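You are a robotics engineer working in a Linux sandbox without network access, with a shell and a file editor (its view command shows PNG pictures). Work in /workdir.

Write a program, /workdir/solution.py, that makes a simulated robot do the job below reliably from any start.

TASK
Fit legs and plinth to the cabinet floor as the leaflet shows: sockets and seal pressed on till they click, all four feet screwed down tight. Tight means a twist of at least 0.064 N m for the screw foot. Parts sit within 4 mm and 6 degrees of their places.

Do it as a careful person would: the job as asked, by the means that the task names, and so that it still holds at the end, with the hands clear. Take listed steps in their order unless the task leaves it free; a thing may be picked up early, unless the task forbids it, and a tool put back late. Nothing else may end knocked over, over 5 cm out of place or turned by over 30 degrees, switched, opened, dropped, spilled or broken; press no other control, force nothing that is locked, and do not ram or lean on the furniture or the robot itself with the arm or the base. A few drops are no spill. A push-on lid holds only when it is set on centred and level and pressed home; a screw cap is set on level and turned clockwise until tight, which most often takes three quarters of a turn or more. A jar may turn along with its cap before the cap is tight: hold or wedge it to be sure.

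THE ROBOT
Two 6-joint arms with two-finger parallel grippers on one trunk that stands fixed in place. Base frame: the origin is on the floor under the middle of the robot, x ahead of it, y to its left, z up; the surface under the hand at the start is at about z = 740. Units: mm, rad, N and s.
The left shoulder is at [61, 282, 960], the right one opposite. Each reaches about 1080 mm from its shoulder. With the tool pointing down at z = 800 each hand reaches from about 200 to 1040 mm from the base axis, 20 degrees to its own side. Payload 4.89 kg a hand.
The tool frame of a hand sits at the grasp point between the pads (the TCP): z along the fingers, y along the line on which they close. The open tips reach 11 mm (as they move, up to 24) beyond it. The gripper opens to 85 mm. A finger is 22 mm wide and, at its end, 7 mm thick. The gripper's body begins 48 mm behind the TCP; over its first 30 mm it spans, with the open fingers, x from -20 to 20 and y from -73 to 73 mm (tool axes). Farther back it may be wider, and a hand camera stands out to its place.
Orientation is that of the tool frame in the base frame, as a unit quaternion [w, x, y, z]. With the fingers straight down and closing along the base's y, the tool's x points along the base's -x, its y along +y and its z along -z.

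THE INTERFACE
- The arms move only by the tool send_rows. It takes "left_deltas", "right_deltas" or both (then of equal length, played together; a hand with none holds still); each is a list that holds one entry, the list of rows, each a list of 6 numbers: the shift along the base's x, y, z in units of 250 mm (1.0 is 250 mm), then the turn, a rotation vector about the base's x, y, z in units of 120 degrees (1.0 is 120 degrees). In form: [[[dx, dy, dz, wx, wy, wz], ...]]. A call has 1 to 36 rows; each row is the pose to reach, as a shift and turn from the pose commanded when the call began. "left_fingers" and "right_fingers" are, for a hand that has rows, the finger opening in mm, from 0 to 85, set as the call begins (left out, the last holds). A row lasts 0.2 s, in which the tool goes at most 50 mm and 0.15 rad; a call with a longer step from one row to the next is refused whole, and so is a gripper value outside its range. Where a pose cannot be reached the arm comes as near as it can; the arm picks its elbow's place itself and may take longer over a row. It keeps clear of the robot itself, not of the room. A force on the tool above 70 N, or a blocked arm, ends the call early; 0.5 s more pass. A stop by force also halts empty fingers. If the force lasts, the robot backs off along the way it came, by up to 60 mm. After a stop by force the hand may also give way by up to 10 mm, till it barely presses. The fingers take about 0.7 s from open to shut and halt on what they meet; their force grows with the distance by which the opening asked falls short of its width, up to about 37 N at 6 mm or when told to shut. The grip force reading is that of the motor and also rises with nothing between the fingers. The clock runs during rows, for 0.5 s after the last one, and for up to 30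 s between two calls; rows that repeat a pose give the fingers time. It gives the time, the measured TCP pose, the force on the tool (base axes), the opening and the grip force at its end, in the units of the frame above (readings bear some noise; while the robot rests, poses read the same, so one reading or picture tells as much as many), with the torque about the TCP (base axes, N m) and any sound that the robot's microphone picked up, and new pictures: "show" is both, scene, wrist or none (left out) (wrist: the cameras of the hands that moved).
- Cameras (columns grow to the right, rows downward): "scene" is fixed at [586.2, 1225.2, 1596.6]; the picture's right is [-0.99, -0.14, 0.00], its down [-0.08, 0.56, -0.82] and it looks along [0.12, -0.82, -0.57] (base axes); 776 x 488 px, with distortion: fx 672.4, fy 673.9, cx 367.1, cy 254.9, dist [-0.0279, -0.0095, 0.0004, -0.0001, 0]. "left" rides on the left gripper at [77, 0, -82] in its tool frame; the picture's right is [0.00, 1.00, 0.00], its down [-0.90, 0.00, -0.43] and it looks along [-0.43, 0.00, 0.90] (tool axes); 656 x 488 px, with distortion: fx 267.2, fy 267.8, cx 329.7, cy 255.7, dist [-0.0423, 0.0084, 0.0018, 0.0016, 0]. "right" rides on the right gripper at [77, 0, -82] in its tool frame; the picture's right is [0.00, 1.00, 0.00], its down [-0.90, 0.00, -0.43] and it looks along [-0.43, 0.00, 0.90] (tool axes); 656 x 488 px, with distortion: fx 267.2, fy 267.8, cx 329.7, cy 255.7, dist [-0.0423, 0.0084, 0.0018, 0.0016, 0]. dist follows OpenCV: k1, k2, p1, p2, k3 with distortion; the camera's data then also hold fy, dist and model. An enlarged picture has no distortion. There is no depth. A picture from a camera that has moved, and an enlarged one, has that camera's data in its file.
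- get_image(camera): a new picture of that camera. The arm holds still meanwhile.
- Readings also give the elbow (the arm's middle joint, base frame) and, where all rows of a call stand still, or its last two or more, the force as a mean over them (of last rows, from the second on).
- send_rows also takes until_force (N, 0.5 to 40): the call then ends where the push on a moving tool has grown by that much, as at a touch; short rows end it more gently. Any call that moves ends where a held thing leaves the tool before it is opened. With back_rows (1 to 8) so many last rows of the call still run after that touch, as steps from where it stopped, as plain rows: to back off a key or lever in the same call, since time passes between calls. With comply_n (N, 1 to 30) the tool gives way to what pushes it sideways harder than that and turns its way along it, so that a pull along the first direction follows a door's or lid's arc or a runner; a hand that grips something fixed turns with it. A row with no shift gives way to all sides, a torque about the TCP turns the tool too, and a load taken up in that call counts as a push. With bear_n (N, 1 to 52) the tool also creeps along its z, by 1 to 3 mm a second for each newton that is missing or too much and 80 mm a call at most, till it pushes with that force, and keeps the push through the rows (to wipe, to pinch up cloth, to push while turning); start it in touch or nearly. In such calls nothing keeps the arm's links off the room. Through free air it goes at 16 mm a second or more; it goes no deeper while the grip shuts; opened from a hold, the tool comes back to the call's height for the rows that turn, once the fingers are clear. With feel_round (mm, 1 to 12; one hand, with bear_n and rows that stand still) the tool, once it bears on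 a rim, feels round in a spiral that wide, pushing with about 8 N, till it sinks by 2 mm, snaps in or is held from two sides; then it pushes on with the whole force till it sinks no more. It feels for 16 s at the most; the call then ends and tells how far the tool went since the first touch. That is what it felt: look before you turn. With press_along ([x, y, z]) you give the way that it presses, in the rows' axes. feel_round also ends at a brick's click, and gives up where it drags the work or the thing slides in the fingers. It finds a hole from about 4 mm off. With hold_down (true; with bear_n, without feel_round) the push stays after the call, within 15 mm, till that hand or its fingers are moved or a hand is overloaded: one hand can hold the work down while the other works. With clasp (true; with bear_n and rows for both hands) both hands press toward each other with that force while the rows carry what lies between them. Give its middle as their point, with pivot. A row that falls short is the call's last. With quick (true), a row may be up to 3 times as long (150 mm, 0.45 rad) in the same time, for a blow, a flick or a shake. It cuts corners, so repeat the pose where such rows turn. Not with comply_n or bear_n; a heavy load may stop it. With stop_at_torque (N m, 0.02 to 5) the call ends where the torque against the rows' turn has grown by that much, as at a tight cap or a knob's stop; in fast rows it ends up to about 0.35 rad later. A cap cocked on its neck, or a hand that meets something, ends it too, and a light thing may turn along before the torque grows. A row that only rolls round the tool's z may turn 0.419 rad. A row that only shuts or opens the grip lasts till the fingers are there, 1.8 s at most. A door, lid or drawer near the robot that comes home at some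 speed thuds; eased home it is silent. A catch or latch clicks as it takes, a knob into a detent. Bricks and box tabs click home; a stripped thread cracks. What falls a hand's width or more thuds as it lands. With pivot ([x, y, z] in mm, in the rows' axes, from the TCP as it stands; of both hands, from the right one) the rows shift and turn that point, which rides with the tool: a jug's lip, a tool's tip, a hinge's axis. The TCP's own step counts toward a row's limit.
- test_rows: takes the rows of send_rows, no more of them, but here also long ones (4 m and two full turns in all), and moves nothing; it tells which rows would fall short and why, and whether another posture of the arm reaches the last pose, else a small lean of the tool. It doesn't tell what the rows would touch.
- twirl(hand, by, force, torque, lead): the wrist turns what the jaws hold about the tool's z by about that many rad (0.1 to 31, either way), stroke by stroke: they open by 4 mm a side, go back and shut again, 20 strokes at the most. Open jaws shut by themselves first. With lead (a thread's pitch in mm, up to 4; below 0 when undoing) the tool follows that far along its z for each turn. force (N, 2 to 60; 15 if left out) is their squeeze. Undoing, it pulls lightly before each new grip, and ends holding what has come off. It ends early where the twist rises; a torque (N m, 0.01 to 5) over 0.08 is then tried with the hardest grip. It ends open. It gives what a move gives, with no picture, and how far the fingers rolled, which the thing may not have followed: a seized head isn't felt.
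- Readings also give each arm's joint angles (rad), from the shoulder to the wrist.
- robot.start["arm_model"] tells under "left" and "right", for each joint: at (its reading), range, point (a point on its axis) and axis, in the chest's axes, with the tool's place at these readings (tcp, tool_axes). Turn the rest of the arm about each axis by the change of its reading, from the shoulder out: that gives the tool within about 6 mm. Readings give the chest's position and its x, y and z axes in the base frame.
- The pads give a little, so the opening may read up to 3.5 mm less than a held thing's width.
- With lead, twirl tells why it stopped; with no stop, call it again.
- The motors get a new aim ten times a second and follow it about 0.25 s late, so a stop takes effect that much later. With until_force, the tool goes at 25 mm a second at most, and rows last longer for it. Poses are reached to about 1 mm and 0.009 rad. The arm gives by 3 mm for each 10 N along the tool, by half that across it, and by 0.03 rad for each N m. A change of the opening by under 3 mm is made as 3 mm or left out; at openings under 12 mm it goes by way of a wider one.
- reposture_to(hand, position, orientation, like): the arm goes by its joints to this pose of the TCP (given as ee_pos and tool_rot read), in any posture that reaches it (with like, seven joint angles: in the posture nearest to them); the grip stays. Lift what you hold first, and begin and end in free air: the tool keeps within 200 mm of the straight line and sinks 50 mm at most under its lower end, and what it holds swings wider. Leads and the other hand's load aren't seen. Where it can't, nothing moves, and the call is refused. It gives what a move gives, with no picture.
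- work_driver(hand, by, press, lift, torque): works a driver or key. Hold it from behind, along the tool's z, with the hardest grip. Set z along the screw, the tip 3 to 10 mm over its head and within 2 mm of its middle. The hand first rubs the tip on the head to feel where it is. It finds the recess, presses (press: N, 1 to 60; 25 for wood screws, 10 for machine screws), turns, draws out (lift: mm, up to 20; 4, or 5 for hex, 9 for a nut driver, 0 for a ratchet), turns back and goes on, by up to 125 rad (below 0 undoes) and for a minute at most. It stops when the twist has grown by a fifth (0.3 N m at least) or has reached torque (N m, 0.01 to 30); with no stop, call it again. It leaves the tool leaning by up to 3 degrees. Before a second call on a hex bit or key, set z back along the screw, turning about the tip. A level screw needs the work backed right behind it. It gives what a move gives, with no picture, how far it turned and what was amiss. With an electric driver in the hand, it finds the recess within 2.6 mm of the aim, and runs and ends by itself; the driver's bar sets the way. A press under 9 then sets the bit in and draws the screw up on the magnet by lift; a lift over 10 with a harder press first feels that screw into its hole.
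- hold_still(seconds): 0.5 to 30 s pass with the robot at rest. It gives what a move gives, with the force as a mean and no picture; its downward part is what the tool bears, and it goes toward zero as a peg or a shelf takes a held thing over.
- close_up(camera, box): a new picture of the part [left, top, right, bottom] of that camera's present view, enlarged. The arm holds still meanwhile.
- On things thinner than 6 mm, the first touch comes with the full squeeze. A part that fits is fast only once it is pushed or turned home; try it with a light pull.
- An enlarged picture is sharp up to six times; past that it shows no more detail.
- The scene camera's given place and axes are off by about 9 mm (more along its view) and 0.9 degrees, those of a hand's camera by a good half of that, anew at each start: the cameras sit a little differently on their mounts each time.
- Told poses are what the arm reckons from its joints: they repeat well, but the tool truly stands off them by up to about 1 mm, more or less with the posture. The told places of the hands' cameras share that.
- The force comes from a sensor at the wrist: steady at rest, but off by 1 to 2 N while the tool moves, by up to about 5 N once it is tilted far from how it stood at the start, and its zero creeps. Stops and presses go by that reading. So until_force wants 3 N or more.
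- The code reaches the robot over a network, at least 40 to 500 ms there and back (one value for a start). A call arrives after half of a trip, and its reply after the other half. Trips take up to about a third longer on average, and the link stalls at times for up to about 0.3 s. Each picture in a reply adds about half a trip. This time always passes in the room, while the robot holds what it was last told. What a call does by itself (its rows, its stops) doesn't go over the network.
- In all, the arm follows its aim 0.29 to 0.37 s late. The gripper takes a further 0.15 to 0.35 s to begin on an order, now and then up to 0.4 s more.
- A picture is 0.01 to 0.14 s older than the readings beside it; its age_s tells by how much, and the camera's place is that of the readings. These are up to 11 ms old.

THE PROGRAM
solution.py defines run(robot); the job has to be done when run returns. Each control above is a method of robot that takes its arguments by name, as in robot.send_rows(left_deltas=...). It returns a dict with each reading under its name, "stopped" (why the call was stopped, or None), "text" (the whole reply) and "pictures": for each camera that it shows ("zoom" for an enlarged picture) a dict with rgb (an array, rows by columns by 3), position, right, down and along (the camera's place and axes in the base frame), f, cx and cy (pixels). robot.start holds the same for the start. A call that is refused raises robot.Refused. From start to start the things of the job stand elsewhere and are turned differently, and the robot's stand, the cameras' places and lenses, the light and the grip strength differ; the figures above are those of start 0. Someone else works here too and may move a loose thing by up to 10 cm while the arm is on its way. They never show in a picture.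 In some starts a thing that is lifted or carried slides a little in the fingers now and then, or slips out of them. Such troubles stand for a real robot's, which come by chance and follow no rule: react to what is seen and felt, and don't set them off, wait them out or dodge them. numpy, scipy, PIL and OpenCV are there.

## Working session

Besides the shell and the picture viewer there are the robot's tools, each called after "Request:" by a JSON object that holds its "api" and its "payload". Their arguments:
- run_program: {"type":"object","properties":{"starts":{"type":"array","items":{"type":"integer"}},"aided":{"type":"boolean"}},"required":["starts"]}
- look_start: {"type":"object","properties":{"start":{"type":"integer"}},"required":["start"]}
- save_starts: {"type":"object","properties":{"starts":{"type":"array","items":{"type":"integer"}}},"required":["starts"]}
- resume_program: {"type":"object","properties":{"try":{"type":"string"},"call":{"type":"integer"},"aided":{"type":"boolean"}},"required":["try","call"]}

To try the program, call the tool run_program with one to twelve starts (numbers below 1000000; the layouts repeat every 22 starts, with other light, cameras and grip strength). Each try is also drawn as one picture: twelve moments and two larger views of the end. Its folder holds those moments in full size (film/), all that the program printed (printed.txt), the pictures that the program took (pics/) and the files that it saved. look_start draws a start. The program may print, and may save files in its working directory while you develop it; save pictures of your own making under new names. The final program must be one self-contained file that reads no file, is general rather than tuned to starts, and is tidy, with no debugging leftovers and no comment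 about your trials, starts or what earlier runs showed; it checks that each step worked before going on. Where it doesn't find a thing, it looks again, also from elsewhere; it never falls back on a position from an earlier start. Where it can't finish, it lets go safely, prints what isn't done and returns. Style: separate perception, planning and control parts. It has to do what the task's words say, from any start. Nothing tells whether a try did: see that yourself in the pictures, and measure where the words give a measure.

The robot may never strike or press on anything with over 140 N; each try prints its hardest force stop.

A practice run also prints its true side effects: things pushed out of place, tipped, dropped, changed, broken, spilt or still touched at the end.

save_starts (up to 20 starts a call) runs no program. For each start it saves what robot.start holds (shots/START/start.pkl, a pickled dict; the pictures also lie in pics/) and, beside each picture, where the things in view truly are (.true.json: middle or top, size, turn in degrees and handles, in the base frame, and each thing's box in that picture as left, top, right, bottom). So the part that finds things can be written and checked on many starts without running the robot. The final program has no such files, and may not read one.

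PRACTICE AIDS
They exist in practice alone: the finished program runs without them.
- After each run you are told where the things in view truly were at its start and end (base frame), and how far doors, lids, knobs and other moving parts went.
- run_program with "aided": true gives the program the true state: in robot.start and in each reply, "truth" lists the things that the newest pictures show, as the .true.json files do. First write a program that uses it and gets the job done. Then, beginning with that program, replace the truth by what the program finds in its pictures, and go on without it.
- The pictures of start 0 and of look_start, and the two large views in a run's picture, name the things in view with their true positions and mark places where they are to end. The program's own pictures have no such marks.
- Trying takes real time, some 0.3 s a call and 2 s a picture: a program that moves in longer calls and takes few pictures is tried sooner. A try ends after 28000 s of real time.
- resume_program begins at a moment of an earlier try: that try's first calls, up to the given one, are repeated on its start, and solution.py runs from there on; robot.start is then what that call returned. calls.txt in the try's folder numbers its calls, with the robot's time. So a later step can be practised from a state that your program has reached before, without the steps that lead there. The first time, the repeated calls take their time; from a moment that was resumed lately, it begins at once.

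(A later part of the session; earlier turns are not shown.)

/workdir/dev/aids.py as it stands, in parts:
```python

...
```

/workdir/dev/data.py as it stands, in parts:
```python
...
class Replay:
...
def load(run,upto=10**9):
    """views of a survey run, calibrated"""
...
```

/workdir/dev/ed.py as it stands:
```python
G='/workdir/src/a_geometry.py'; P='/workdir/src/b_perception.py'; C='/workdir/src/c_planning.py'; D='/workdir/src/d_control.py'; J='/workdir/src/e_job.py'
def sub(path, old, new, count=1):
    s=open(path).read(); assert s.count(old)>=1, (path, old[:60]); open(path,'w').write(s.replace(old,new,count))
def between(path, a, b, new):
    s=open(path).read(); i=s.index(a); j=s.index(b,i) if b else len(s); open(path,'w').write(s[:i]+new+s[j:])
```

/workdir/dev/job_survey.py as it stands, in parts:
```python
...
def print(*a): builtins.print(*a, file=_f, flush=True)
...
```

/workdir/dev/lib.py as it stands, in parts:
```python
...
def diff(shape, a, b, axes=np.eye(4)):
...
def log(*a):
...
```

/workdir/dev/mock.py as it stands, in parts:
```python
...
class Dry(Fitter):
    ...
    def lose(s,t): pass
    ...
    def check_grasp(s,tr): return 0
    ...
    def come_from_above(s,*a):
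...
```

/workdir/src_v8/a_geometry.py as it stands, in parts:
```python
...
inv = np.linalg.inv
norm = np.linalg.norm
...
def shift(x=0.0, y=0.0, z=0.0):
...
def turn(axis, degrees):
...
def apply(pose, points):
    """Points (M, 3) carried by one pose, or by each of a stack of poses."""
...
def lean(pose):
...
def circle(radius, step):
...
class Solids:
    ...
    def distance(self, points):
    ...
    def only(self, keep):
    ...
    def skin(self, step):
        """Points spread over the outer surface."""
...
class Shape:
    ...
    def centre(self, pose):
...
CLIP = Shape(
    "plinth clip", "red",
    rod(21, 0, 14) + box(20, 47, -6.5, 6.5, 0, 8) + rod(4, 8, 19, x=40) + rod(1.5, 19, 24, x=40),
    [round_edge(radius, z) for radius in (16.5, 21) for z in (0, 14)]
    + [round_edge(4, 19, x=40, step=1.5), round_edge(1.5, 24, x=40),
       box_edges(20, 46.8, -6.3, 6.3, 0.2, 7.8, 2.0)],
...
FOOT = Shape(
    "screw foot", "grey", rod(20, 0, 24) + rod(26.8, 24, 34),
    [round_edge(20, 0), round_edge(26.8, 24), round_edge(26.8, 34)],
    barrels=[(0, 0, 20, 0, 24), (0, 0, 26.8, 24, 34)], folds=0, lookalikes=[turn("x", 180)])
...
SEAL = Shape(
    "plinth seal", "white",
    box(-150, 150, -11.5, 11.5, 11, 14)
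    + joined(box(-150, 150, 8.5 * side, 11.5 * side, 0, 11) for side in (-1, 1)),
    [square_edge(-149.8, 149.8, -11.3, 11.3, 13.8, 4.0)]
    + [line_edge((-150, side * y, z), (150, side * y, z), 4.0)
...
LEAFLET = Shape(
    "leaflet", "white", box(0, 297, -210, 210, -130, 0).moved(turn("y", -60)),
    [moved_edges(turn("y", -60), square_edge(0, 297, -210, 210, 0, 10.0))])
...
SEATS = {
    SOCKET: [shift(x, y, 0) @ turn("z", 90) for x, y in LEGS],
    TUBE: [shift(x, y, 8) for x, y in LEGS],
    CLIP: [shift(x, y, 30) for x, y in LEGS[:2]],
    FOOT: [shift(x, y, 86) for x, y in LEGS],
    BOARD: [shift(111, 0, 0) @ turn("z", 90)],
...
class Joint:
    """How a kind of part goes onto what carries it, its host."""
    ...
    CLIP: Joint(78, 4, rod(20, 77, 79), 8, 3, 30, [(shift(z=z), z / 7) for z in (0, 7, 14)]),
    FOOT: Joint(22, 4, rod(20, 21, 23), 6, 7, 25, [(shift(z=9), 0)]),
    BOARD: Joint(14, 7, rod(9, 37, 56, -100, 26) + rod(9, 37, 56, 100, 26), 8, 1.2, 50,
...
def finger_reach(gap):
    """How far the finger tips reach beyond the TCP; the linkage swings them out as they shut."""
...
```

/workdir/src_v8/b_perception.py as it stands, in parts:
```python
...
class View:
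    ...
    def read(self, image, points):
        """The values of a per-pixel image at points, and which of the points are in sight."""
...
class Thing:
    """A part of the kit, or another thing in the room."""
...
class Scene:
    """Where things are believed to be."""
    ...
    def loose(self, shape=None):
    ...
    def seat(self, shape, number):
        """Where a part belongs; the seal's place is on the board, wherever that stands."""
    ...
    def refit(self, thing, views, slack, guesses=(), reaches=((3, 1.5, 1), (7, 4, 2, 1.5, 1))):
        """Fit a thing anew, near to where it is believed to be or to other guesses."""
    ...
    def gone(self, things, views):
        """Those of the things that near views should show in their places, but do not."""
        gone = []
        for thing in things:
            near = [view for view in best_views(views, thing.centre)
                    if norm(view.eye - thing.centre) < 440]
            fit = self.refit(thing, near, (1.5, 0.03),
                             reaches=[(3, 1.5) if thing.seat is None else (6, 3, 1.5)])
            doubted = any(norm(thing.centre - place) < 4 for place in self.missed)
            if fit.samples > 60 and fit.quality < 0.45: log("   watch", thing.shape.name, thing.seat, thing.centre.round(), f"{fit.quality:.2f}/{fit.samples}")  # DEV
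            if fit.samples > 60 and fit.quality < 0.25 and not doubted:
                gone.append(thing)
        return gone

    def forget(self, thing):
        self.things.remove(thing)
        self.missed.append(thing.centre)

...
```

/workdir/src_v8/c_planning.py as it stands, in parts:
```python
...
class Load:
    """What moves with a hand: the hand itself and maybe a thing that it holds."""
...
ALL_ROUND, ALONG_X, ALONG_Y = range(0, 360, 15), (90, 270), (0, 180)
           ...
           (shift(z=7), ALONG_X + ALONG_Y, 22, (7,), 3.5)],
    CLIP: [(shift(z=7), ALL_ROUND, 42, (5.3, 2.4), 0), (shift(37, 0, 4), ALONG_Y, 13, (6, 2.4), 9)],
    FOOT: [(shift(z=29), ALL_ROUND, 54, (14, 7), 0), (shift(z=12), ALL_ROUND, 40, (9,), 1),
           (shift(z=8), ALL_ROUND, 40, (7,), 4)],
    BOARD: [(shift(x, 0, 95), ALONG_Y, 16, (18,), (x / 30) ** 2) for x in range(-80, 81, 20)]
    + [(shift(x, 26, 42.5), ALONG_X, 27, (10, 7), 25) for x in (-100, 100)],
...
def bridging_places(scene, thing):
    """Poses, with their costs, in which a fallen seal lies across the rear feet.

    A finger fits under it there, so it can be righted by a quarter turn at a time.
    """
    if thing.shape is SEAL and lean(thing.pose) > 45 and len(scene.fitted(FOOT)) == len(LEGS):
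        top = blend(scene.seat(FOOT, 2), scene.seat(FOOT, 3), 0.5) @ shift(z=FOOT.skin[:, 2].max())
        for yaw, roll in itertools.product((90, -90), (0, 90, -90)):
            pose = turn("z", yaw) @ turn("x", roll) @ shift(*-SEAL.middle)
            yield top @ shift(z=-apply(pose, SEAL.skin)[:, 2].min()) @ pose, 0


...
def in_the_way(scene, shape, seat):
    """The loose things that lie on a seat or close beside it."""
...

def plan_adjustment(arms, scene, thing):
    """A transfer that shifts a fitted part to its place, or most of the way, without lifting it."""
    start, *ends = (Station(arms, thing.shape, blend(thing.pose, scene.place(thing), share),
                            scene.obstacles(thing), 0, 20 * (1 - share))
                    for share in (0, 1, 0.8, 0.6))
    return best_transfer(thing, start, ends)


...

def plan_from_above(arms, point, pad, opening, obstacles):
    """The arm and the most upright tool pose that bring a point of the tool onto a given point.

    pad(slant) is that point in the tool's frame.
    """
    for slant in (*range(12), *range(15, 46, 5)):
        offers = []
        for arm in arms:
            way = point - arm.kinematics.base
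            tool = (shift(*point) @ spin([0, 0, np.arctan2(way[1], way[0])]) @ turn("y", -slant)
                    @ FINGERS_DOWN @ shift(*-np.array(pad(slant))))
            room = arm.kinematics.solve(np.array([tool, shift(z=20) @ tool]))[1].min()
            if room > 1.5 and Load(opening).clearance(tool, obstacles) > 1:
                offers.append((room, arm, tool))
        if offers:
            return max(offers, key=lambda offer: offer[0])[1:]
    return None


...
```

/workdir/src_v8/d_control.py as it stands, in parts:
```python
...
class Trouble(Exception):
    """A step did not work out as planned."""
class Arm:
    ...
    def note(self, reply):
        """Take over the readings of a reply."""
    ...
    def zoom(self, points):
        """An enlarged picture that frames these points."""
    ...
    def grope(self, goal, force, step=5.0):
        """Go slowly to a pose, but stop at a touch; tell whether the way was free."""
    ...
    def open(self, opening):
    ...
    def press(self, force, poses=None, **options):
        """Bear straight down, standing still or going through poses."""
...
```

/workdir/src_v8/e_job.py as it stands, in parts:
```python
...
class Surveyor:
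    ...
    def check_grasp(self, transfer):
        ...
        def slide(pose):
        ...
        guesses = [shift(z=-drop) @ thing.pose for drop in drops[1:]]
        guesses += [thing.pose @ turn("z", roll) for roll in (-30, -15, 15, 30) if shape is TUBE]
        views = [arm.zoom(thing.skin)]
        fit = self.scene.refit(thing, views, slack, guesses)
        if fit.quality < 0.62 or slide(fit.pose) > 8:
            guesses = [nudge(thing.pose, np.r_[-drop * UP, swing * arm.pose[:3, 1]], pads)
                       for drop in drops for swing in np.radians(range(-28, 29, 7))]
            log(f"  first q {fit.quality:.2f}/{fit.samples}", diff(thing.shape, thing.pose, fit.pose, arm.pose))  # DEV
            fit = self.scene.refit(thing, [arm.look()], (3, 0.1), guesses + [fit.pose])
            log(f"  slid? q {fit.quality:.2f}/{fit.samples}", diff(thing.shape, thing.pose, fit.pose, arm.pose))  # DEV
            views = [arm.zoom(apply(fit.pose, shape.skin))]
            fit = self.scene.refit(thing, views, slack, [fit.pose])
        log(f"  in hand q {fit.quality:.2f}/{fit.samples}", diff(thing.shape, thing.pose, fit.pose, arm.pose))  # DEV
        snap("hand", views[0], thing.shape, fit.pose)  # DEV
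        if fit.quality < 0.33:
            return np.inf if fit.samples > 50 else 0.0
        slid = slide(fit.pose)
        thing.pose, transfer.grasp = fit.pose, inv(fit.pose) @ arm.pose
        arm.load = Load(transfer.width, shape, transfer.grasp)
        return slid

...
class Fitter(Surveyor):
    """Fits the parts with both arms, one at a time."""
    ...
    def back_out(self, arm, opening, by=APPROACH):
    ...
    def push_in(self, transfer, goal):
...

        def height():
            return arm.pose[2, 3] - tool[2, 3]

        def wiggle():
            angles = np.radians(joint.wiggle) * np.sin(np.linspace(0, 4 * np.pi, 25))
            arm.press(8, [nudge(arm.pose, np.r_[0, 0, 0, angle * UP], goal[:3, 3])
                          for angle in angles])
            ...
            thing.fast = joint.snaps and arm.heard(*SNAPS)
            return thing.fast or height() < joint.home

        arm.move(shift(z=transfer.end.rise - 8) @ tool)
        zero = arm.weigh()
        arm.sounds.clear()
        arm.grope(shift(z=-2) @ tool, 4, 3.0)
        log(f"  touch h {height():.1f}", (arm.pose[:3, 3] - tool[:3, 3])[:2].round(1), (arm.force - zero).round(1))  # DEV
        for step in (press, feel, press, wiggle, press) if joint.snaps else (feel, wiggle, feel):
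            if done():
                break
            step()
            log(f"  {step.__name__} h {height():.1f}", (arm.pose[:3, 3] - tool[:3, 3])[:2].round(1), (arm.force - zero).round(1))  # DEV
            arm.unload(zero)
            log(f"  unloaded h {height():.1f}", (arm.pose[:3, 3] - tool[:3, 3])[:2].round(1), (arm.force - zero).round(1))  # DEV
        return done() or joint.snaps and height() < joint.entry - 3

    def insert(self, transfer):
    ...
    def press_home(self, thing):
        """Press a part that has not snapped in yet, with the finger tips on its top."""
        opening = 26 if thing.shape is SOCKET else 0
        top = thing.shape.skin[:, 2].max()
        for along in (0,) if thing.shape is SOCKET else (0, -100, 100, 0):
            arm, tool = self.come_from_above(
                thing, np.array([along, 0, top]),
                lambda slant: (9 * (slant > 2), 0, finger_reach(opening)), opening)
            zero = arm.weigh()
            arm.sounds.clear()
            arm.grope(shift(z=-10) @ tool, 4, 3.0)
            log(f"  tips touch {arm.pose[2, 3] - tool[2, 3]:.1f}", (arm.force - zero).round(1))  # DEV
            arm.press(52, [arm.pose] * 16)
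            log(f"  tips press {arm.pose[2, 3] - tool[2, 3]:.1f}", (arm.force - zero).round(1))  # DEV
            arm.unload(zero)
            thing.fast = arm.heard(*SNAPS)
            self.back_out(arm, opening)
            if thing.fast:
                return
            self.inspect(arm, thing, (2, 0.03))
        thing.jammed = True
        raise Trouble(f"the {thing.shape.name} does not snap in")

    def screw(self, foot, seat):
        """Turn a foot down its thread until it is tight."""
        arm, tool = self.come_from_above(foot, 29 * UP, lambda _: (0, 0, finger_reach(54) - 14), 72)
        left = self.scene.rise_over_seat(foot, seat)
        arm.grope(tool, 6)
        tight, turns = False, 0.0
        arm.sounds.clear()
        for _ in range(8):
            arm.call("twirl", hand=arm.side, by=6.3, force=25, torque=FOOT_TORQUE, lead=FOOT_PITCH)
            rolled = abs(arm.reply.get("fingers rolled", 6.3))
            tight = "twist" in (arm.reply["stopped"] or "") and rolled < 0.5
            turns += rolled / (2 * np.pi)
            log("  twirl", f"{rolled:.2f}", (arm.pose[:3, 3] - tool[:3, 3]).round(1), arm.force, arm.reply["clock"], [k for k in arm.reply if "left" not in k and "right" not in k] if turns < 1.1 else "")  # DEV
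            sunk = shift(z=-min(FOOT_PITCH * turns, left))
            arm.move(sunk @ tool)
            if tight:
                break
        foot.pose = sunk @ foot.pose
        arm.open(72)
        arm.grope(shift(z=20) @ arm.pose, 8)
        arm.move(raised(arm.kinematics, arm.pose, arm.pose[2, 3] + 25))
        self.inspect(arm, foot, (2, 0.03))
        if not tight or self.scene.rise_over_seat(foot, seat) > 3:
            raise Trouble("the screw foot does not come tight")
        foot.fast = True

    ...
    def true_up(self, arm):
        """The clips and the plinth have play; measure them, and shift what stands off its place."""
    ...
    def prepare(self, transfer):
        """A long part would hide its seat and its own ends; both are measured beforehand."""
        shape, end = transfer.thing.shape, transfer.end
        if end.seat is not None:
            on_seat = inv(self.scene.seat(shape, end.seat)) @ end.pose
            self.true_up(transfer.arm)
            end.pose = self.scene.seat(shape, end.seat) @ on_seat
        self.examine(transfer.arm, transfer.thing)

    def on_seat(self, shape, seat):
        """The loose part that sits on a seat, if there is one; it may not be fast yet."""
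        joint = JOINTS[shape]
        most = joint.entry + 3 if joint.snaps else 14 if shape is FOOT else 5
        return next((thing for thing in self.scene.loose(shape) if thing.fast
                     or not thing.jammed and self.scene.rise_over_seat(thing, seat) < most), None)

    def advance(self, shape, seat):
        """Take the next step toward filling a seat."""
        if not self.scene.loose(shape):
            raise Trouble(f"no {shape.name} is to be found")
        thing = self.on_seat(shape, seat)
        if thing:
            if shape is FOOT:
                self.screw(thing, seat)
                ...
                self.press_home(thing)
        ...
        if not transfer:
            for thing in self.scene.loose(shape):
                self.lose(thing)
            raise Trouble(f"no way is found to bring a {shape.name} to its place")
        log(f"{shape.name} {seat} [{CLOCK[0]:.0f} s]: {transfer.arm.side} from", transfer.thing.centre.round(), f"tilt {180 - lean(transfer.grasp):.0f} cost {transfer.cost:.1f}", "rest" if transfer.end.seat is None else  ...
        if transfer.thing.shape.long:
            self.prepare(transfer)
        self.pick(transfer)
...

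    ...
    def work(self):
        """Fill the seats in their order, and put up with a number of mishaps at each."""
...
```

```bash
cd /workdir && python3 - <<'E'
import sys; sys.path.insert(0,'dev')
from ed import *
# 1a
sub(J,'''        """A long part would hide its seat and its own ends; both are measured beforehand."""
        shape, end = transfer.thing.shape, transfer.end
        if end.seat is not None:
            on_seat = inv(self.scene.seat(shape, end.seat)) @ end.pose
            self.true_up(transfer.arm)
            end.pose = self.scene.seat(shape, end.seat) @ on_seat
''','''        """A long part would hide its seat and its own ends; both are measured beforehand."""
        shape, end = transfer.thing.shape, transfer.end
        on_seat = inv(self.scene.seat(shape, end.seat)) @ end.pose
        self.true_up(transfer.arm)
        end.pose = self.scene.seat(shape, end.seat) @ on_seat
''')
sub(J,'''        if transfer.thing.shape.long:
            self.prepare''','''        if transfer.thing.shape.long and transfer.end.seat is not None:
            self.prepare''')
# 1b
sub(C,'''    """Poses, with their costs, in which a fallen seal lies across the rear feet.

    A finger fits under it there, so it can be righted by a quarter turn at a time.
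    """
    if thing.shape is SEAL and lean(thing.pose) > 45 and''','''    """Poses, with their costs, in which an upturned seal is laid on its side across the rear feet.

    A finger fits under it there, so it can be righted by a quarter turn at a time.
    """
    if thing.shape is SEAL and lean(thing.pose) > 135 and''')
sub(C,"itertools.product((90, -90), (0, 90, -90))","itertools.product((90, -90), repeat=2)")
# 1c
sub(J,'''            fit = self.scene.refit(thing, [arm.look()], (3, 0.1), guesses + [fit.pose])
            log(f"  slid? q {fit.quality:.2f}/{fit.samples}", diff(thing.shape, thing.pose, fit.pose, arm.pose))  # DEV
            views = [arm.zoom(apply(fit.pose, shape.skin))]
            fit = self.scene.refit(thing, views, slack, [fit.pose])
''','''            wide = self.scene.refit(thing, [arm.look()], (3, 0.1), guesses + [fit.pose])
            log(f"  slid? q {wide.quality:.2f}/{wide.samples}", diff(thing.shape, thing.pose, wide.pose, arm.pose))  # DEV
            views = [arm.zoom(apply(wide.pose, shape.skin))]
            close = self.scene.refit(thing, views, slack, [wide.pose])
            if slide(fit.pose) > 8 or close.quality > fit.quality + 0.1:
                fit = close
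''')
# 2
sub(G,"FOOT: Joint(22, 4,","FOOT: Joint(22, 8,")
sub(J,"14 if shape is FOOT else 5","17 if shape is FOOT else 5")
sub(J,'''        def height():
            return arm.pose[2, 3] - tool[2, 3]
''','''        def height():
            return (arm.pose - goal @ transfer.grasp)[2, 3]

        def look():
            self.check_grasp(transfer)
''')
sub(J,'''        for step in (press, feel, press, wiggle, press) if joint.snaps else (feel, wiggle, feel):
''','''        steps = (press, feel, press, wiggle, press) if joint.snaps else (feel, wiggle, feel, look)
        for step in steps:
''')
# 3
sub(C,'''    CLIP: [(shift(z=7), ALL_ROUND, 42, (5.3, 2.4), 0), (shift(37, 0, 4), ALONG_Y, 13, (6, 2.4), 9)],
''','''    CLIP: [(shift(z=7), ALL_ROUND, 42, (5.3, 2.4), 0), (shift(37, 0, 4), ALONG_Y, 13, (6, 2.4), 9)]
    + [(turn("z", at) @ shift(19, 0, 7) @ turn("y", 90), ALONG_X, 14, (8,), 20)
       for at in (60, 120, 180, 240, 300)],
''')
sub(C,'''def plan_adjustment(''','''def plan_drag(scene, thing):
    """Where to touch a thing, in its own frame, and the level shift that takes it into the open."""
    obstacles, heights = scene.obstacles(thing), thing.skin[:, 2]
    walls = obstacles.only([corners[:, 2].max() > heights.min() + 4
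                            for corners in obstacles.corners()])
    under = np.r_[thing.centre[:2], heights.min() - 4]

    def merit(way):
        gaps = [walls.distance(thing.skin + share * way).min() for share in (0.3, 0.6, 1)]
        return np.minimum(gaps, 30).sum() - 100 * (obstacles.distance((under + 2 * way)[None]) > 0)

    tops = thing.shape.skin[heights > heights.max() - 1.5]
    return tops.mean(0), max(30 * circle(1, 0.4), key=merit)


def plan_adjustment(''')
sub(J,'''    def screw(self, foot, seat):''','''    def drag(self, thing):
        """Draw a thing that the fingers cannot get round into the open, with their tips on it."""
        point, way = plan_drag(self.scene, thing)
        arm, tool = self.come_from_above(thing, point, fingertips(0), 0)
        if not arm.grope(shift(z=-6) @ tool, 4, 3.0):
            arm.grope(shift(*way) @ arm.pose, 12)
        log("  dragged", way.round(), (arm.pose[:3, 3] - tool[:3, 3]).round(1), arm.force)  # DEV
        self.lose(thing)
        self.back_out(arm, 0)

    def screw(self, foot, seat):''')
sub(J,'''            arm, tool = self.come_from_above(
                thing, np.array([along, 0, top]),
                lambda slant: (9 * (slant > 2), 0, finger_reach(opening)), opening)
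''','''            point = np.array([along, 0, top])
            arm, tool = self.come_from_above(thing, point, fingertips(opening), opening)
''')
sub(C,'''def plan_from_above(''','''def fingertips(opening):
    """For a slant of the hand, the point of the tool with which the finger tips touch a top."""
    return lambda slant: (9 * (slant > 2), 0, finger_reach(opening))


def plan_from_above(''')
sub(J,'''            for thing in self.scene.loose(shape):
                self.lose(thing)
            raise Trouble(f"no way''','''            for thing in in_the_way(self.scene, shape, seat) + self.scene.loose(shape):
                if self.scene.doubted(thing):
                    return self.drag(thing)
                self.lose(thing)
            raise Trouble(f"no way''')
sub(P,'''            doubted = any(norm(thing.centre - place) < 4 for place in self.missed)
''','')
sub(P,"fit.quality < 0.25 and not doubted:","fit.quality < 0.25 and not self.doubted(thing):")
sub(P,'''    def forget(self, thing):''','''    def doubted(self, thing):
        """Whether a thing has been given up before, and has been found in the same place again."""
        return any(norm(thing.centre - place) < 4 for place in self.missed)

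    def forget(self, thing):''')
E
python3 dev/build.py; cat dev/mock.py | head -120; cat dev/data.py
```

```text
2595 lines
"""kinematic dry run of the job on cached scenes: no pictures, no physics"""
from test_plan import *
import traceback
class Mock:
    Refused=Refused
    def __init__(s,run):
        s.start=Replay(run).start; s.r={k:v for k,v in s.start.items() if k!='pictures'}; s.r['clock']=0.; s.kin={k:Kinematics(s.start,k) for k in('left','right')}; s.turned=0; s.F=None
        s.pose={k:Arm(s,k).pose for k in s.kin}
    def reply(s,text='',stopped=None,**k): return dict(s.r,text=text,stopped=stopped,**k)
    def send_rows(s,**kw):
        side='left' if 'left_deltas' in kw else 'right'; rows=np.array(kw[side+'_deltas'][0]); p0=s.pose[side]; last=p0; text=''
        assert len(rows)<=36
        for r in rows:
            p=spin(r[3:]*np.radians(120))@p0; p[:3,3]=p0[:3,3]+r[:3]*250
            if norm(p[:3,3]-last[:3,3])>50 or norm(turn_between(last,p))>0.15: raise Refused('step')
            j,room=s.kin[side].solve(p)
            if room<-1.5: text='out of reach %.0f'%room
            last=p
        s.pose[side]=p; s.r[side+'_ee_pos']=p[:3,3].tolist(); s.r[side+'_tool_rot']=np.roll(Rotation.from_matrix(p[:3,:3]).as_quat(),1).tolist()
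        s.r[side+'_joint angles']=np.insert(j,2,0).tolist(); s.r['clock']+=0.2*len(rows)*(1+('until_force' in kw))+0.8
        f=kw.get(side+'_fingers')
        if f is not None: s.r[side+'_finger_gap']=max(f,s.width) if f==0 else f
        if kw.get('bear_n',0)>30: text+='heard: snap'
        return s.reply(text)
    def twirl(s,**kw):
        s.turned+=1; return s.reply(stopped='twist' if s.turned%4==0 else None,**{'fingers rolled':0.1 if s.turned%4==0 else 6.3})
Arm.look=lambda s:1
class Dry(Fitter):
    def survey(s): pass
    def search(s,p): pass
    def lose(s,t): pass
    def watch(s,arm): pass
    def inspect(s,*a): pass
    def check_grasp(s,tr): return 0
    def examine(s,arm,thing): s.out.append('x%d'%len(s.look_round(arm,thing.centre,LONG_VIEWS)))
    def gauge(s,arm):
        s.out.append('g%d'%len(s.look_round(arm,apply(s.scene.floor.pose,np.array([[85,0,45]]))[0],LONG_VIEWS)))
        front=apply(s.scene.floor.pose,np.array([[85,0,45]]))[0]; a=s.nearest(front); s.look_round(a,front,[PIN_VIEW]); s.out.append('p%.0f'%norm((a.sight(a.pose).eye-front)[:2]))
        for t in s.scene.fitted():
            if not hasattr(t,'seen') and t.shape in(CLIP,BOARD,SEAL) and '-a' in sys.argv:
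                t.seen=1; t.pose=t.pose@turn('z',5) if t.shape is CLIP else t.pose@rocked(-4,26,42) if t.shape is BOARD else shift(2,2)@t.pose
    def adjust(s,tr):
        s.robot.width=tr.width; s.out.append(f"adj-{tr.thing.shape.name[-4:]}{tr.arm.side[0]}{180-lean(tr.grasp):.0f}:{tr.cost:.0f}"); super().adjust(tr)
    def measure_host(s,arm,host,marks):
        v=arm.sight(arm.pose); tr=s.carried
        hid=(finger_solids(round(arm.gap))+PALM).moved(arm.pose)+(tr.thing.shape.solids.moved(arm.pose@inv(tr.grasp)) if tr else Solids())+s.scene.obstacles(tr and tr.thing).grown(-1)
        seen=(v.frames(*v.project(marks),4)&~hid.hide(marks,v.eye)).mean(); s.out.append('v%.0f'%(seen*100)) if seen<0.95 else 0
        return marks
    def pick(s,tr):
        s.robot.width=tr.width; shape=tr.thing.shape
        s.out.append(f"{shape.name[-4]}{tr.arm.side[0]}{180-lean(tr.grasp):.0f}"+(f"x{tr.grasp[0,3]:.0f}" if shape.radius>100 else '')+f":{tr.cost:.0f}"+('' if tr.end.seat is not None else f'>{lean(tr.end.pose):.0f}'))
        super().pick(tr)
    def let_go(s,tr,rests=()):
        super().let_go(tr,rests)
        if tr.end.seat is None:
            t=tr.thing; t.pose=tr.end.pose
            if 30<lean(t.pose)<70:
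                low=t.skin[:,2].min()-10; t.pose=nudge(t.pose,np.r_[0,0,0,Rotation.align_vectors(UP,t.pose[:3,2])[0].as_rotvec()],t.centre); t.pose=shift(z=low-t.skin[:,2].min())@t.pose
    def come_from_above(s,*a):
        arm,tool=super().come_from_above(*a); s.out.append(f'^{arm.side[0]}{180-lean(tool):.0f}'); return arm,tool
    def work(s):
        for shape,seat in s.scene.vacant():
            if '-p' in sys.argv and not shape.long: t=s.scene.loose(shape)[0]; t.pose=s.scene.seat(shape,seat); t.seat=seat
            else: s.fill(shape,seat)
        s.true_up(s.nearest(s.scene.floor.centre)); s.out.append(str([t.shape.name for t in s.scene.astray(PLAY)]))
    def fill(s,shape,seat):
        for _ in range(5):
            try:
                s.advance(shape,seat)
                if (shape,seat) not in s.scene.vacant(): return
            except Trouble as e:
                s.out.append(f'<<{shape.name} {seat}: {e}>>'); 
                if VERB: traceback.print_exc()
                break
        s.carried=None
        for a in s.arms: a.open(85)
        if s.scene.loose(shape): t=s.scene.loose(shape)[0]; t.pose=s.scene.seat(shape,seat); t.seat=seat
VERB='-v' in sys.argv
if __name__=='__main__':
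  for run in [a for a in sys.argv[1:] if a[0]!='-']:
    M=Mock(run); F=Dry(M); F.scene=scene_of(run); F.out=[]; t0=time.time(); lib.LOG[0]=VERB
    F.work()
    seal=F.scene.things[[t.shape for t in F.scene.things].index(SEAL)]; M.width=0
    try: F.press_home(seal)
    except Trouble as e: F.out.append(f'<<{e}>>')
    F.withdraw()
    print(run[-7:],F.scene.floor.pose[:2,3].round(),'cpu %.0fs sim %.0fs'%(time.time()-t0,M.r['clock']),F.scene.missing(),' '.join(F.out),flush=True)
import sys,pickle,glob,json,time,os
sys.path.insert(0,'/workdir/dev')
from lib import *
import lib
from sheet import sheet
np.set_printoptions(precision=2,suppress=True,linewidth=170)
class Refused(Exception): pass
@functools.lru_cache(None)
def files(run):
    log=pickle.load(open(run+'/log.pkl','rb')); out={}
    fs={k:sorted(glob.glob(f'{run}/pics/*_{k}.png'),key=lambda f:int(os.path.basename(f).split('_')[0])) for k in('left','right','scene','zoom')}
    for n,(_,_,r) in enumerate(log):
        for k in r.get('pictures',{}):
            out[n,k]=fs[k].pop(0) if fs[k] else None
    return out
def with_pixels(run,n,reply):
    r=dict(reply); r['pictures']={k:dict(v,rgb=cv2.imread(files(run)[n,k])[:,:,::-1].copy()) for k,v in reply.get('pictures',{}).items()}
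    return r
class Replay:
    Refused=Refused
    def __init__(s,run,strict=True):
        s.run=run; s.log=pickle.load(open(run+'/log.pkl','rb')); s.n=0; s.start=with_pixels(run,0,s.log[0][2]); s.strict=strict
    def __getattr__(s,name):
        def call(**kw):
            s.n+=1
            if s.n>=len(s.log): raise SystemExit('end of log')
            nm,k,r=s.log[s.n]
            if nm!=name: raise SystemExit(f'diverged at {s.n}: {name} vs {nm}')
            if 'refused' in r: raise Refused(r['refused'])
            return with_pixels(s.run,s.n,r)
        return call
def load(run,upto=10**9):
    """views of a survey run, calibrated"""
    R=Replay(run); arms={s:Arm(R,s) for s in('left','right')}; views=[]; truth={}
    for n,(name,kw,r) in enumerate(R.log[:upto]):
        if 'left_ee_pos' in r:
            for a in arms.values(): a.note(r)
        for t in r.get('truth',[]):
            if not any(u['name']==t['name'] and norm(np.subtract(u['centre'],t['centre']))<5 for u in truth.values()): truth[len(truth)]=t
        if name in('get_image','close_up') and kw['camera']!='scene':
            a=arms[kw['camera']]; p=with_pixels(run,n,r)['pictures']; v=a.view(next(iter(p.values()))); v.side=a.side; v.n=n; v.zoomed=name=='close_up'; v.tool=a.pose; v.gap=a.gap; views.append(v)
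    start=[arms[s].sample for s in arms]
    fresh=[Arm(R,s) for s in arms]
    floor=find_floor([a.view(R.start['pictures'][a.side]) for a in fresh]+[View(R.start['pictures']['scene'])],770.)
    floors=[]
    for s in('right','left'):
        mine=[v for v in views if v.side==s]
        res=calibrate([v for v in mine if not v.zoomed][:9],floor)
        if res is None: print('no calibration',run,s); continue
        arms[s].correction,floor=res; floors.append(floor)
        for v in mine: v.pose=v.told@res[0]
    return views,blend(floors[0],floors[-1],0.5),list(truth.values()),R
def tru(run):
    n=int(run.split('start')[-1])%22; seen={}
    for f in glob.glob(f'/workdir/shots/{n}/pics/*.true.json'):
        for t in json.load(open(f))['things']: seen[(t['name'],tuple(t['centre']))]=t
    return list(seen.values())
def draw(view,shape,pose,im,col=(0,255,0),s=1):
    e=shape.outline(apply(inv(pose),view.eye[None])[0]); P=apply(pose,e[:,:3])
    vis=~shape.solids.grown(-0.7).moved(pose).hide(P,view.eye)
    uv,d=view.project(P[vis])
    for u in uv[d>20]: cv2.circle(im,tuple(np.rint(((u+.5)*s-.5)*16).clip(-1e6,1e6).astype(int)),8,col,-1,cv2.LINE_AA,4)
def bgr(v,s=1,gamma=0.75):
    im=(255*(v.rgb[:,:,::-1]/255.)**gamma).astype(np.uint8)
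    return cv2.resize(im,None,fx=s,fy=s,interpolation=cv2.INTER_CUBIC) if s!=1 else np.ascontiguousarray(im)
KIND={'leg socket':SOCKET,'leg tube':TUBE,'plinth clip':CLIP,'screw foot':FOOT,'plinth board':BOARD,'plinth seal':SEAL}
def truth_pose(t):
    sh=KIND[t['name']]
    if t['tilt']>0: return None
    yaw=t['yaw']+(90 if sh is CLIP else 0)+(180 if sh is BOARD else 0)
    return shift(*t['centre'])@turn('z',yaw)@shift(*-sh.middle)
def crop(view,shape,pose,size=300,col=(0,255,0),extra=()):
    c,d=view.project(apply(pose,shape.middle[None])); r=shape.radius*view.f/d[0]*1.15; s=size/2/r
    M=np.array([[s,0,size/2-s*c[0,0]],[0,s,size/2-s*c[0,1]]])
    im=cv2.warpAffine(bgr(view),M,(size,size),flags=cv2.INTER_CUBIC)
    for sh,ps,cl in [(shape,pose,col)]+list(extra):
        if cl is None: continue
        e=sh.outline(apply(inv(ps),view.eye[None])[0]); P=apply(ps,e[:,:3])
        vis=~(sh.solids.grown(-0.7).moved(ps)+view.blockers).hide(P,view.eye)
        for u in view.project(P[vis])[0]@M[:,:2].T+M[:,2]: cv2.circle(im,tuple(np.rint(u*16).clip(-1e6,1e6).astype(int)),10,cl,-1,cv2.LINE_AA,4)
    return im
def toned(views,floor):
    out=[]
    for v in views:
        if v.zoomed: continue
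        t=tray_colour(v,floor)
        if t is not None: v.tray=t; v.tones=tones_of(v); out.append(v)
    return out
CORR0={'left':np.array([-2.79,1.32,-0.46,8.57,-0.64,2.18]),'right':np.array([2.59,0.58,-2.65,8.2,-3.24,1.99])}
OFF0={'left':np.array([0.58,-0.52,-0.78]),'right':np.array([0.41,-0.94,-0.37])}
def view0(run,n,side):
    f=glob.glob(f'/workdir/runs/{run}_start0/pics/{n:03d}_*.png')[0]; d=json.load(open(f[:-4]+'.json')); d['rgb']=cv2.imread(f)[:,:,::-1].copy()
    c=CORR0[side]; v=View(d,shift(*c[:3])@spin(c[3:]/1e3)); v.pose=shift(*-OFF0[side])@v.pose; return v
```

```bash
cd /workdir && python3 - <<'E'
import sys; sys.path.insert(0,'dev')
from ed import *
sub(J,"in_the_way(self.scene, shape, seat) + self.scene.loose(shape)","in_the_way(self.scene, shape, seat) or self.scene.loose(shape)")
E
python3 dev/build.py
cat > dev/snapshot.py <<'E'
"""python3 dev/snapshot.py run srcdir harness 'trouble text' : replay a run up to that trouble, and pickle the program's beliefs"""
import sys,glob,pickle,os
sys.path.insert(0,'/workdir/dev')
from data import Replay,with_pixels
run,src,harness,text=sys.argv[1:5]
code=''.join(open(p).read() for p in sorted(glob.glob(src+'/*.py')))+open('dev/aids.py').read()+(open(harness).read() if harness!='-' else '')
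g={'__name__':'lib'}; exec(compile(code,'x','exec'),g)
g['snap']=lambda *a:None
R=Replay('/workdir/runs/'+run)
class Stop(BaseException): pass
def log(*a):
    if a[0]=='TROUBLE' and text in str(a[1]): raise Stop
g['log']=log
F=g['Fitter'](R)
lose=type(F).lose; keep=[]
def lose2(s,t): keep.append(t); lose(s,t)
type(F).lose=lose2
try: F.work()
except Stop: pass
sc=F.scene
things=sc.things+[t for t in keep[-1:] if t not in sc.things]
state=dict(start=R.start,n=R.n,clock=[r['clock'] for _,_,r in R.log[:R.n+1] if 'clock' in r][-1],floor=sc.floor.pose,leaflet=sc.leaflet.pose,things=[(t.shape.name,t.pose,t.seat,t.fast) for t in things],corr=[a.correction for a in F.arms])
pickle.dump(state,open(f'/workdir/dev/state_{run}.pkl','wb')); print(run,'call',R.n,R.log[R.n][0],state['clock'])
E
grep -n DROPS, dev/job_drop.py; head -1 runs/021_start96/dev.txt
(OMP_NUM_THREADS=1 timeout 560 python3 dev/snapshot.py 022_start120 src_v8 dev/job_flip.py 'no way is found' 2>&1 | tail -3) &
(OMP_NUM_THREADS=1 timeout 560 python3 dev/snapshot.py 021_start96 src_v7 dev/job_drop.py 'no way is found' 2>&1 | tail -3) ; wait
```

```text
2595 lines
10:        self.todo = {kinds[k]: self.rng.integers(len(SEATS[kinds[k]])) for k in self.rng.choice(6, DROPS, False, np.array(WEIGHTS) / sum(WEIGHTS))}
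41:DROPS, WEIGHTS = 1, (1, 1, 1, 0.5, 1.2, 6)
DROPS {'leg tube': 2}
Mishap: the left hand has lost what it held.
Mishap: no way is found to bring a plinth clip to its place.
022_start120 call 358 get_image 799.9
Mishap: the left hand has lost what it held.
Mishap: no way is found to bring a leg tube to its place.
021_start96 call 309 close_up 761.4
```

```bash
cd /workdir && cat > dev/make_resume.py <<'E'
"""writes dev/job_resume.py from the pickled states; argument: python code to run at the start"""
import glob,pickle,base64,sys,zlib
states=[]
for f in glob.glob('/workdir/dev/state_*.pkl'):
    s=pickle.load(open(f,'rb')); st=s['start']; st.pop('truth',None)
    for p in st['pictures'].values(): p['shape']=p.pop('rgb').shape
    states.append(s)
blob=base64.b64encode(zlib.compress(pickle.dumps(states,4))).decode()
open('/workdir/dev/job_resume.py','w').write(f'''

import pickle, base64, zlib
_STATES = pickle.loads(zlib.decompress(base64.b64decode("{blob}")))
{sys.argv[1] if len(sys.argv)>1 else ""}

def run(robot):
    now = robot.start
    probe = robot.hold_still(seconds=0.5)
    s = min(_STATES, key=lambda s: abs(s["clock"] - probe["clock"]))
    for p in s["start"]["pictures"].values():
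        p["rgb"] = np.zeros(p["shape"], np.uint8) + 100
    robot.start = s["start"]
    F = Fitter(robot)
    F.scene = sc = Scene(s["floor"])
    sc.leaflet = Thing(LEAFLET, s["leaflet"])
    kinds = {{k.name: k for k in SEATS}}
    sc.things = [Thing(kinds[n], p, k, f) for n, p, k, f in s["things"]]
    for a, c in zip(F.arms, s["corr"]):
        a.note(probe); a.correction = c; a.load = Load(a.gap)
    todo = len(sc.vacant())
    vacant = sc.vacant
    sc.vacant = lambda: vacant() if len(vacant()) == todo else []
    F.survey, survey = (lambda: setattr(F, "survey", survey)), F.survey
    F.true_up = lambda arm: None
    try:
        F.work()
    except Trouble as t:
        print("Stopped", t)
    print("left", todo, len(vacant()))
''')
E
python3 dev/make_resume.py 'GRIP_SITES[CLIP] = GRIP_SITES[CLIP][:2]' && python3 dev/build.py dev/job_resume.py && sed -n 352,362p runs/022_start120/calls.txt | cut -c1-150; sed -n 305,312p runs/021_start96/calls.txt | cut -c1-150
```

```text
2625 lines
352 793.1 s get_image
353 795.3 s send_rows
354 795.4 s get_image
355 797.6 s send_rows
356 797.7 s get_image
357 799.9 s send_rows
358 800.0 s get_image
359 806.6 s send_rows
360 806.7 s get_image
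361 809.1 s send_rows
362 809.2 s get_image
305 755.3 s send_rows
306 756.5 s send_rows
307 758.4 s send_rows
308 761.4 s send_rows
309 761.5 s close_up
310 766.9 s send_rows
311 771.5 s send_rows
312 773.0 s send_rows
```

Request:
{"api": "resume_program", "payload": {"try": "022_start120", "call": 358, "aided": true}}

```text
start 120: the program ran to its end; ended at 1360 s after 288 calls; force stops 0; side effects: none; picture: runs/023_start120/film.png
truly, at the start (base frame, mm): leg tube middle [805.0, 455.0, 802.0], turned 118.0 degrees; leg tube middle [1008.0, 537.0, 802.0], turned -76.0 degrees; leg tube middle [908.0, 390.0, 802.0], turned -165.0 degrees; leg tube middle [978.0, 309.0, 802.0], turned -130.0 degrees; plinth clip middle [994.0, 373.0, 764.0], turned 90.0 degrees; plinth clip middle [943.0, -175.0, 764.0], turned -176.0 degrees; plinth board middle [845.0, -284.0, 813.0], turned 180.0 degrees; leg socket middle [720.0, 520.0, 774.0], turned -90.0 degrees; screw foot middle [740.0, -88.0, 769.0], turned -90.0 degrees; leg socket middle [726.0, 394.0, 774.0], turned 119.0 degrees; screw foot middle [690.0, -162.0, 769.0], turned 11.0 degrees; leg socket middle [805.0, 520.0, 774.0], turned -90.0 degrees; screw foot middle [835.0, -88.0, 769.0], turned -90.0 degrees; leg socket middle [837.0, 311.0, 772.0], turned 6.0 degrees; screw foot middle [835.0, -174.0, 769.0], turned -90.0 degrees; plinth seal middle [845.0, -235.0, 766.0], turned 0.0 degrees
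truly, at the end (base frame, mm): leg tube middle [890.0, 20.0, 828.0], turned 90.0 degrees; leg tube middle [760.0, 221.0, 828.0], turned -90.0 degrees; leg tube middle [890.0, 220.0, 828.0], turned 180.0 degrees; leg tube middle [760.0, 20.0, 828.0], turned 180.0 degrees; plinth clip middle [903.0, 220.0, 812.0], turned -92.0 degrees; plinth clip middle [903.0, 20.0, 812.0], turned -90.0 degrees; plinth board middle [845.0, -284.0, 813.0], turned 180.0 degrees; leg socket middle [890.0, 220.0, 780.0], turned -90.0 degrees; screw foot middle [740.0, -88.0, 769.0], turned -90.0 degrees; leg socket middle [890.0, 20.0, 780.0], turned 90.0 degrees; screw foot middle [690.0, -162.0, 769.0], turned 11.0 degrees; leg socket middle [760.0, 220.0, 780.0], turned -90.0 degrees; screw foot middle [835.0, -88.0, 769.0], turned -90.0 degrees; leg socket middle [760.0, 20.0, 780.0], turned -90.0 degrees; screw foot middle [835.0, -174.0, 769.0], turned -90.0 degrees; plinth seal middle [845.0, -235.0, 766.0], turned 0.0 degrees
Mishap: no way is found to bring a plinth clip to its place.
Mishap: the plinth clip is not where it was thought to be.
left 7 6
[dev] real 710 s (robot 679, cpu 33), sim 1360 s, calls 288, pictures 92
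```

```bash
cd /workdir && cut -c1-200 runs/023_start120/dev.txt | head -90
```

```text
TROUBLE no way is found to bring a plinth clip to its place 0
  search [937. 313. 767.] ['plinth clip']
  found plinth clip [936.8 313.1 767.6] lean 90 q 0.62
  from above left 0
  inspect q 0.70/201 d[ 0.4  1.  -0.9] r[-0.2 -0.2  0.2]
    ! ["stopped in row 9 (left hand): the force on the tool changed by as much as was asked; the commanded pose now lies on the row's line"]
  dragged [-11.  28.   0.] [-10.9  28.1   0.4] [ 0.2 -0.4  0.5]
  search [937. 314. 767.] ['plinth clip']
  found plinth clip [936.2 314.5 767. ] lean 90 q 0.62
  from above left 0
  inspect q 0.72/201 d[ 0.5  0.8 -0.9] r[-0.1 -0.3  0.3]
    ! ["stopped in row 9 (left hand): the force on the tool changed by as much as was asked; the commanded pose now lies on the row's line"]
  dragged [-11.  28.   0.] [-11.2  27.8   1.1] [ 0.3 -0.1  0.6]
  search [937. 315. 766.] ['plinth clip']
  found plinth clip [935.5 315.9 767.5] lean 90 q 0.62
  from above left 0
  inspect q 0.71/201 d[ 0.3  0.9 -0.7] r[-0.1 -0.2  0.3]
    ! ["stopped in row 9 (left hand): the force on the tool changed by as much as was asked; the commanded pose now lies on the row's line"]
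  dragged [-11.  28.   0.] [-11.4  27.7   1.4] [ 0.4  0.3 -0.5]
  search [936. 317. 767.] ['plinth clip']
  found plinth clip [935.1 316.9 766.8] lean 90 q 0.62
  from above left 0
  inspect q 0.71/202 d[ 0.2  0.8 -0.4] r[-0.1 -0.3  0.2]
    ! ["stopped in row 9 (left hand): the force on the tool changed by as much as was asked; the commanded pose now lies on the row's line"]
  dragged [-11.  28.   0.] [-11.8  26.7   1.4] [0.1 0.1 0. ]
  search [935. 318. 766.] ['plinth clip']
  found plinth clip [934.6 318.3 766.9] lean 90 q 0.63
  from above left 0
  inspect q 0.71/202 d[ 0.4  0.8 -0.3] r[-0.1 -0.2  0.5]
    ! ["stopped in row 9 (left hand): the force on the tool changed by as much as was asked; the commanded pose now lies on the row's line"]
  dragged [-11.  28.   0.] [-11.   27.9   1.1] [ 0.6 -0.1 -0.3]
  search [935. 319. 767.] ['plinth clip']
  found plinth clip [934.3 319.4 766.9] lean 90 q 0.64
  from above left 0
  inspect q 0.70/202 d[ 0.2  0.9 -0.5] r[-0.1 -0.1  0.4]
    ! ["stopped in row 9 (left hand): the force on the tool changed by as much as was asked; the commanded pose now lies on the row's line"]
  dragged [-11.  28.   0.] [-11.7  28.1   1.1] [ 0.2 -0.1  0.4]
  search [935. 320. 766.] ['plinth clip']
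  found plinth clip [933.5 320.5 767. ] lean 90 q 0.63
  from above left 0
  inspect q 0.72/201 d[ 0.6  0.9 -0.5] r[-0.1 -0.3  0.4]
    ! ["stopped in row 9 (left hand): the force on the tool changed by as much as was asked; the commanded pose now lies on the row's line"]
  dragged [-11.  28.   0.] [-12.1  27.6   1.2] [ 0.6 -0.7 -0.2]
  search [934. 321. 766.] ['plinth clip']
  found plinth clip [933.3 321.5 766.7] lean 90 q 0.63
  from above left 0
  inspect q 0.72/201 d[ 0.4  0.9 -0.2] r[-0.1 -0.2  0.4]
    ! ["stopped in row 9 (left hand): the force on the tool changed by as much as was asked; the commanded pose now lies on the row's line"]
  dragged [-11.  28.   0.] [-11.4  27.6   1.7] [ 0.3 -0.3  0. ]
  search [934. 322. 767.] ['plinth clip']
  found plinth clip [932.7 322.5 766.8] lean 90 q 0.64
  from above left 0
  inspect q 0.72/201 d[ 0.5  1.  -0.3] r[-0.1 -0.2  0.3]
    ! ["stopped in row 9 (left hand): the force on the tool changed by as much as was asked; the commanded pose now lies on the row's line"]
  dragged [-21.  21.   0.] [-20.7  21.4   0.9] [ 0.3  0.2 -0.3]
  search [933. 323. 767.] ['plinth clip']
  found plinth clip [932.1 323.1 766.9] lean 90 q 0.64
  from above left 0
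  inspect q 0.73/201 d[ 0.4  0.9 -0.6] r[-0.1 -0.2  0.5]
    ! ["stopped in row 9 (left hand): the force on the tool changed by as much as was asked; the commanded pose now lies on the row's line"]
  dragged [-21.  21.   0.] [-21.9  21.6   1.2] [ 0.2 -0.4  0.3]
  search [932. 324. 766.] ['plinth clip']
  found plinth clip [931.3 324.1 766.9] lean 90 q 0.65
plinth clip 1 [1213 s]: left from [931. 324. 767.] tilt 90 cost 55.2 rest
  inspect q 0.72/198 d[ 0.   0.9 -0.1] r[-0.2 -0.4  0.2]
  at grasp [0.2 0.4 0.3]
  lifted 42.0 [-0.2  0.6 -0.5]
  in hand q 0.71/148 d[-0.5 -0.5  0.1] r[-1.   0.   0.4]
  in hand q 0.74/158 d[ 0.3  0.9 -0.2] r[-0.1  0.3 -0.1]
  inspect q 0.24/198 d[ 1.2 -2.2  0.4] r[-0.6  1.2 -2.7]
TROUBLE the plinth clip is not where it was thought to be 1275.0
  search [824. 339. 785.] ['plinth clip']
  found plinth clip [812.9 323.4 762. ] lean 1 q 0.73
plinth clip 1 [1302 s]: left from [813. 323. 762.] tilt 0 cost 3.6 
  inspect q 0.79/189 d[0.3 0.5 0.1] r[0.9 0.2 0.3]
  at grasp [ 0.3  0.4 -0.1]
  lifted 42.0 [-0.2  0.4 -0.2]
  in hand q 0.75/175 d[-0.2 -0.2  0.4] r[-0.3 -0.5 -0.2]
  in hand q 0.80/170 d[-0.1 -0.7 -0.2] r[-0.1 -0.1 -0.1]
  host q 0.82/94 d[0.5 0.4 0.3] r[ 0.   0.2 -0. ]
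    ! ["stopped in row 27 (left hand): the force on the tool changed by as much as was asked; the commanded pose now lies on the row's lin"]
  touch h -0.1 [ 0.  -0.4] [-0.8  0.2  0.6]
  inspect q 0.85/119 d[-0.7  0.1  0.1] r[ 0.1  0.2 -1. ]
  off seat d[-0.1  0.5  0.1] r[ 0.1  0.2 -1. ]
```

```bash
cd /workdir && python3 - <<'E'
import sys; sys.path.insert(0,'dev')
from ed import *
sub(J,'''            arm.grope(shift(*way) @ arm.pose, 12)
''','''            arm.press(7)
            arm.grope(shift(*way) @ arm.pose, 12)
''')
E
python3 dev/make_resume.py 'GRIP_SITES[CLIP] = GRIP_SITES[CLIP][:2]' && python3 dev/build.py dev/job_resume.py
```

```text
2626 lines
```

Request:
{"api": "resume_program", "payload": {"try": "022_start120", "call": 358, "aided": true}}

```text
start 120: the program ran to its end; ended at 1003 s after 91 calls; force stops 0; side effects: none; picture: runs/024_start120/film.png
truly, at the start (base frame, mm): leg tube middle [805.0, 455.0, 802.0], turned 118.0 degrees; leg tube middle [1008.0, 537.0, 802.0], turned -76.0 degrees; leg tube middle [908.0, 390.0, 802.0], turned -165.0 degrees; leg tube middle [978.0, 309.0, 802.0], turned -130.0 degrees; plinth clip middle [994.0, 373.0, 764.0], turned 90.0 degrees; plinth clip middle [943.0, -175.0, 764.0], turned -176.0 degrees; plinth board middle [845.0, -284.0, 813.0], turned 180.0 degrees; leg socket middle [720.0, 520.0, 774.0], turned -90.0 degrees; screw foot middle [740.0, -88.0, 769.0], turned -90.0 degrees; leg socket middle [726.0, 394.0, 774.0], turned 119.0 degrees; screw foot middle [690.0, -162.0, 769.0], turned 11.0 degrees; leg socket middle [805.0, 520.0, 774.0], turned -90.0 degrees; screw foot middle [835.0, -88.0, 769.0], turned -90.0 degrees; leg socket middle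 [837.0, 311.0, 772.0], turned 6.0 degrees; screw foot middle [835.0, -174.0, 769.0], turned -90.0 degrees; plinth seal middle [845.0, -235.0, 766.0], turned 0.0 degrees
truly, at the end (base frame, mm): leg tube middle [890.0, 20.0, 828.0], turned 90.0 degrees; leg tube middle [760.0, 221.0, 828.0], turned -90.0 degrees; leg tube middle [891.0, 220.0, 828.0], turned 180.0 degrees; leg tube middle [760.0, 20.0, 828.0], turned 180.0 degrees; plinth clip middle [903.0, 220.0, 812.0], turned -92.0 degrees; plinth clip middle [903.0, 20.0, 812.0], turned -90.0 degrees; plinth board middle [845.0, -284.0, 813.0], turned 180.0 degrees; leg socket middle [890.0, 220.0, 780.0], turned -90.0 degrees; screw foot middle [740.0, -88.0, 769.0], turned -90.0 degrees; leg socket middle [890.0, 20.0, 780.0], turned 90.0 degrees; screw foot middle [690.0, -162.0, 769.0], turned 11.0 degrees; leg socket middle [760.0, 220.0, 780.0], turned -90.0 degrees; screw foot middle [835.0, -88.0, 769.0], turned -90.0 degrees; leg socket middle [760.0, 20.0, 780.0], turned -90.0 degrees; screw foot middle [835.0, -174.0, 769.0], turned -90.0 degrees; plinth seal middle [845.0, -235.0, 766.0], turned 0.0 degrees
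Mishap: no way is found to bring a plinth clip to its place.
Mishap: the plinth clip is not where it was thought to be.
left 7 6
[dev] real 293 s (robot 279, cpu 15), sim 1003 s, calls 91, pictures 29
```

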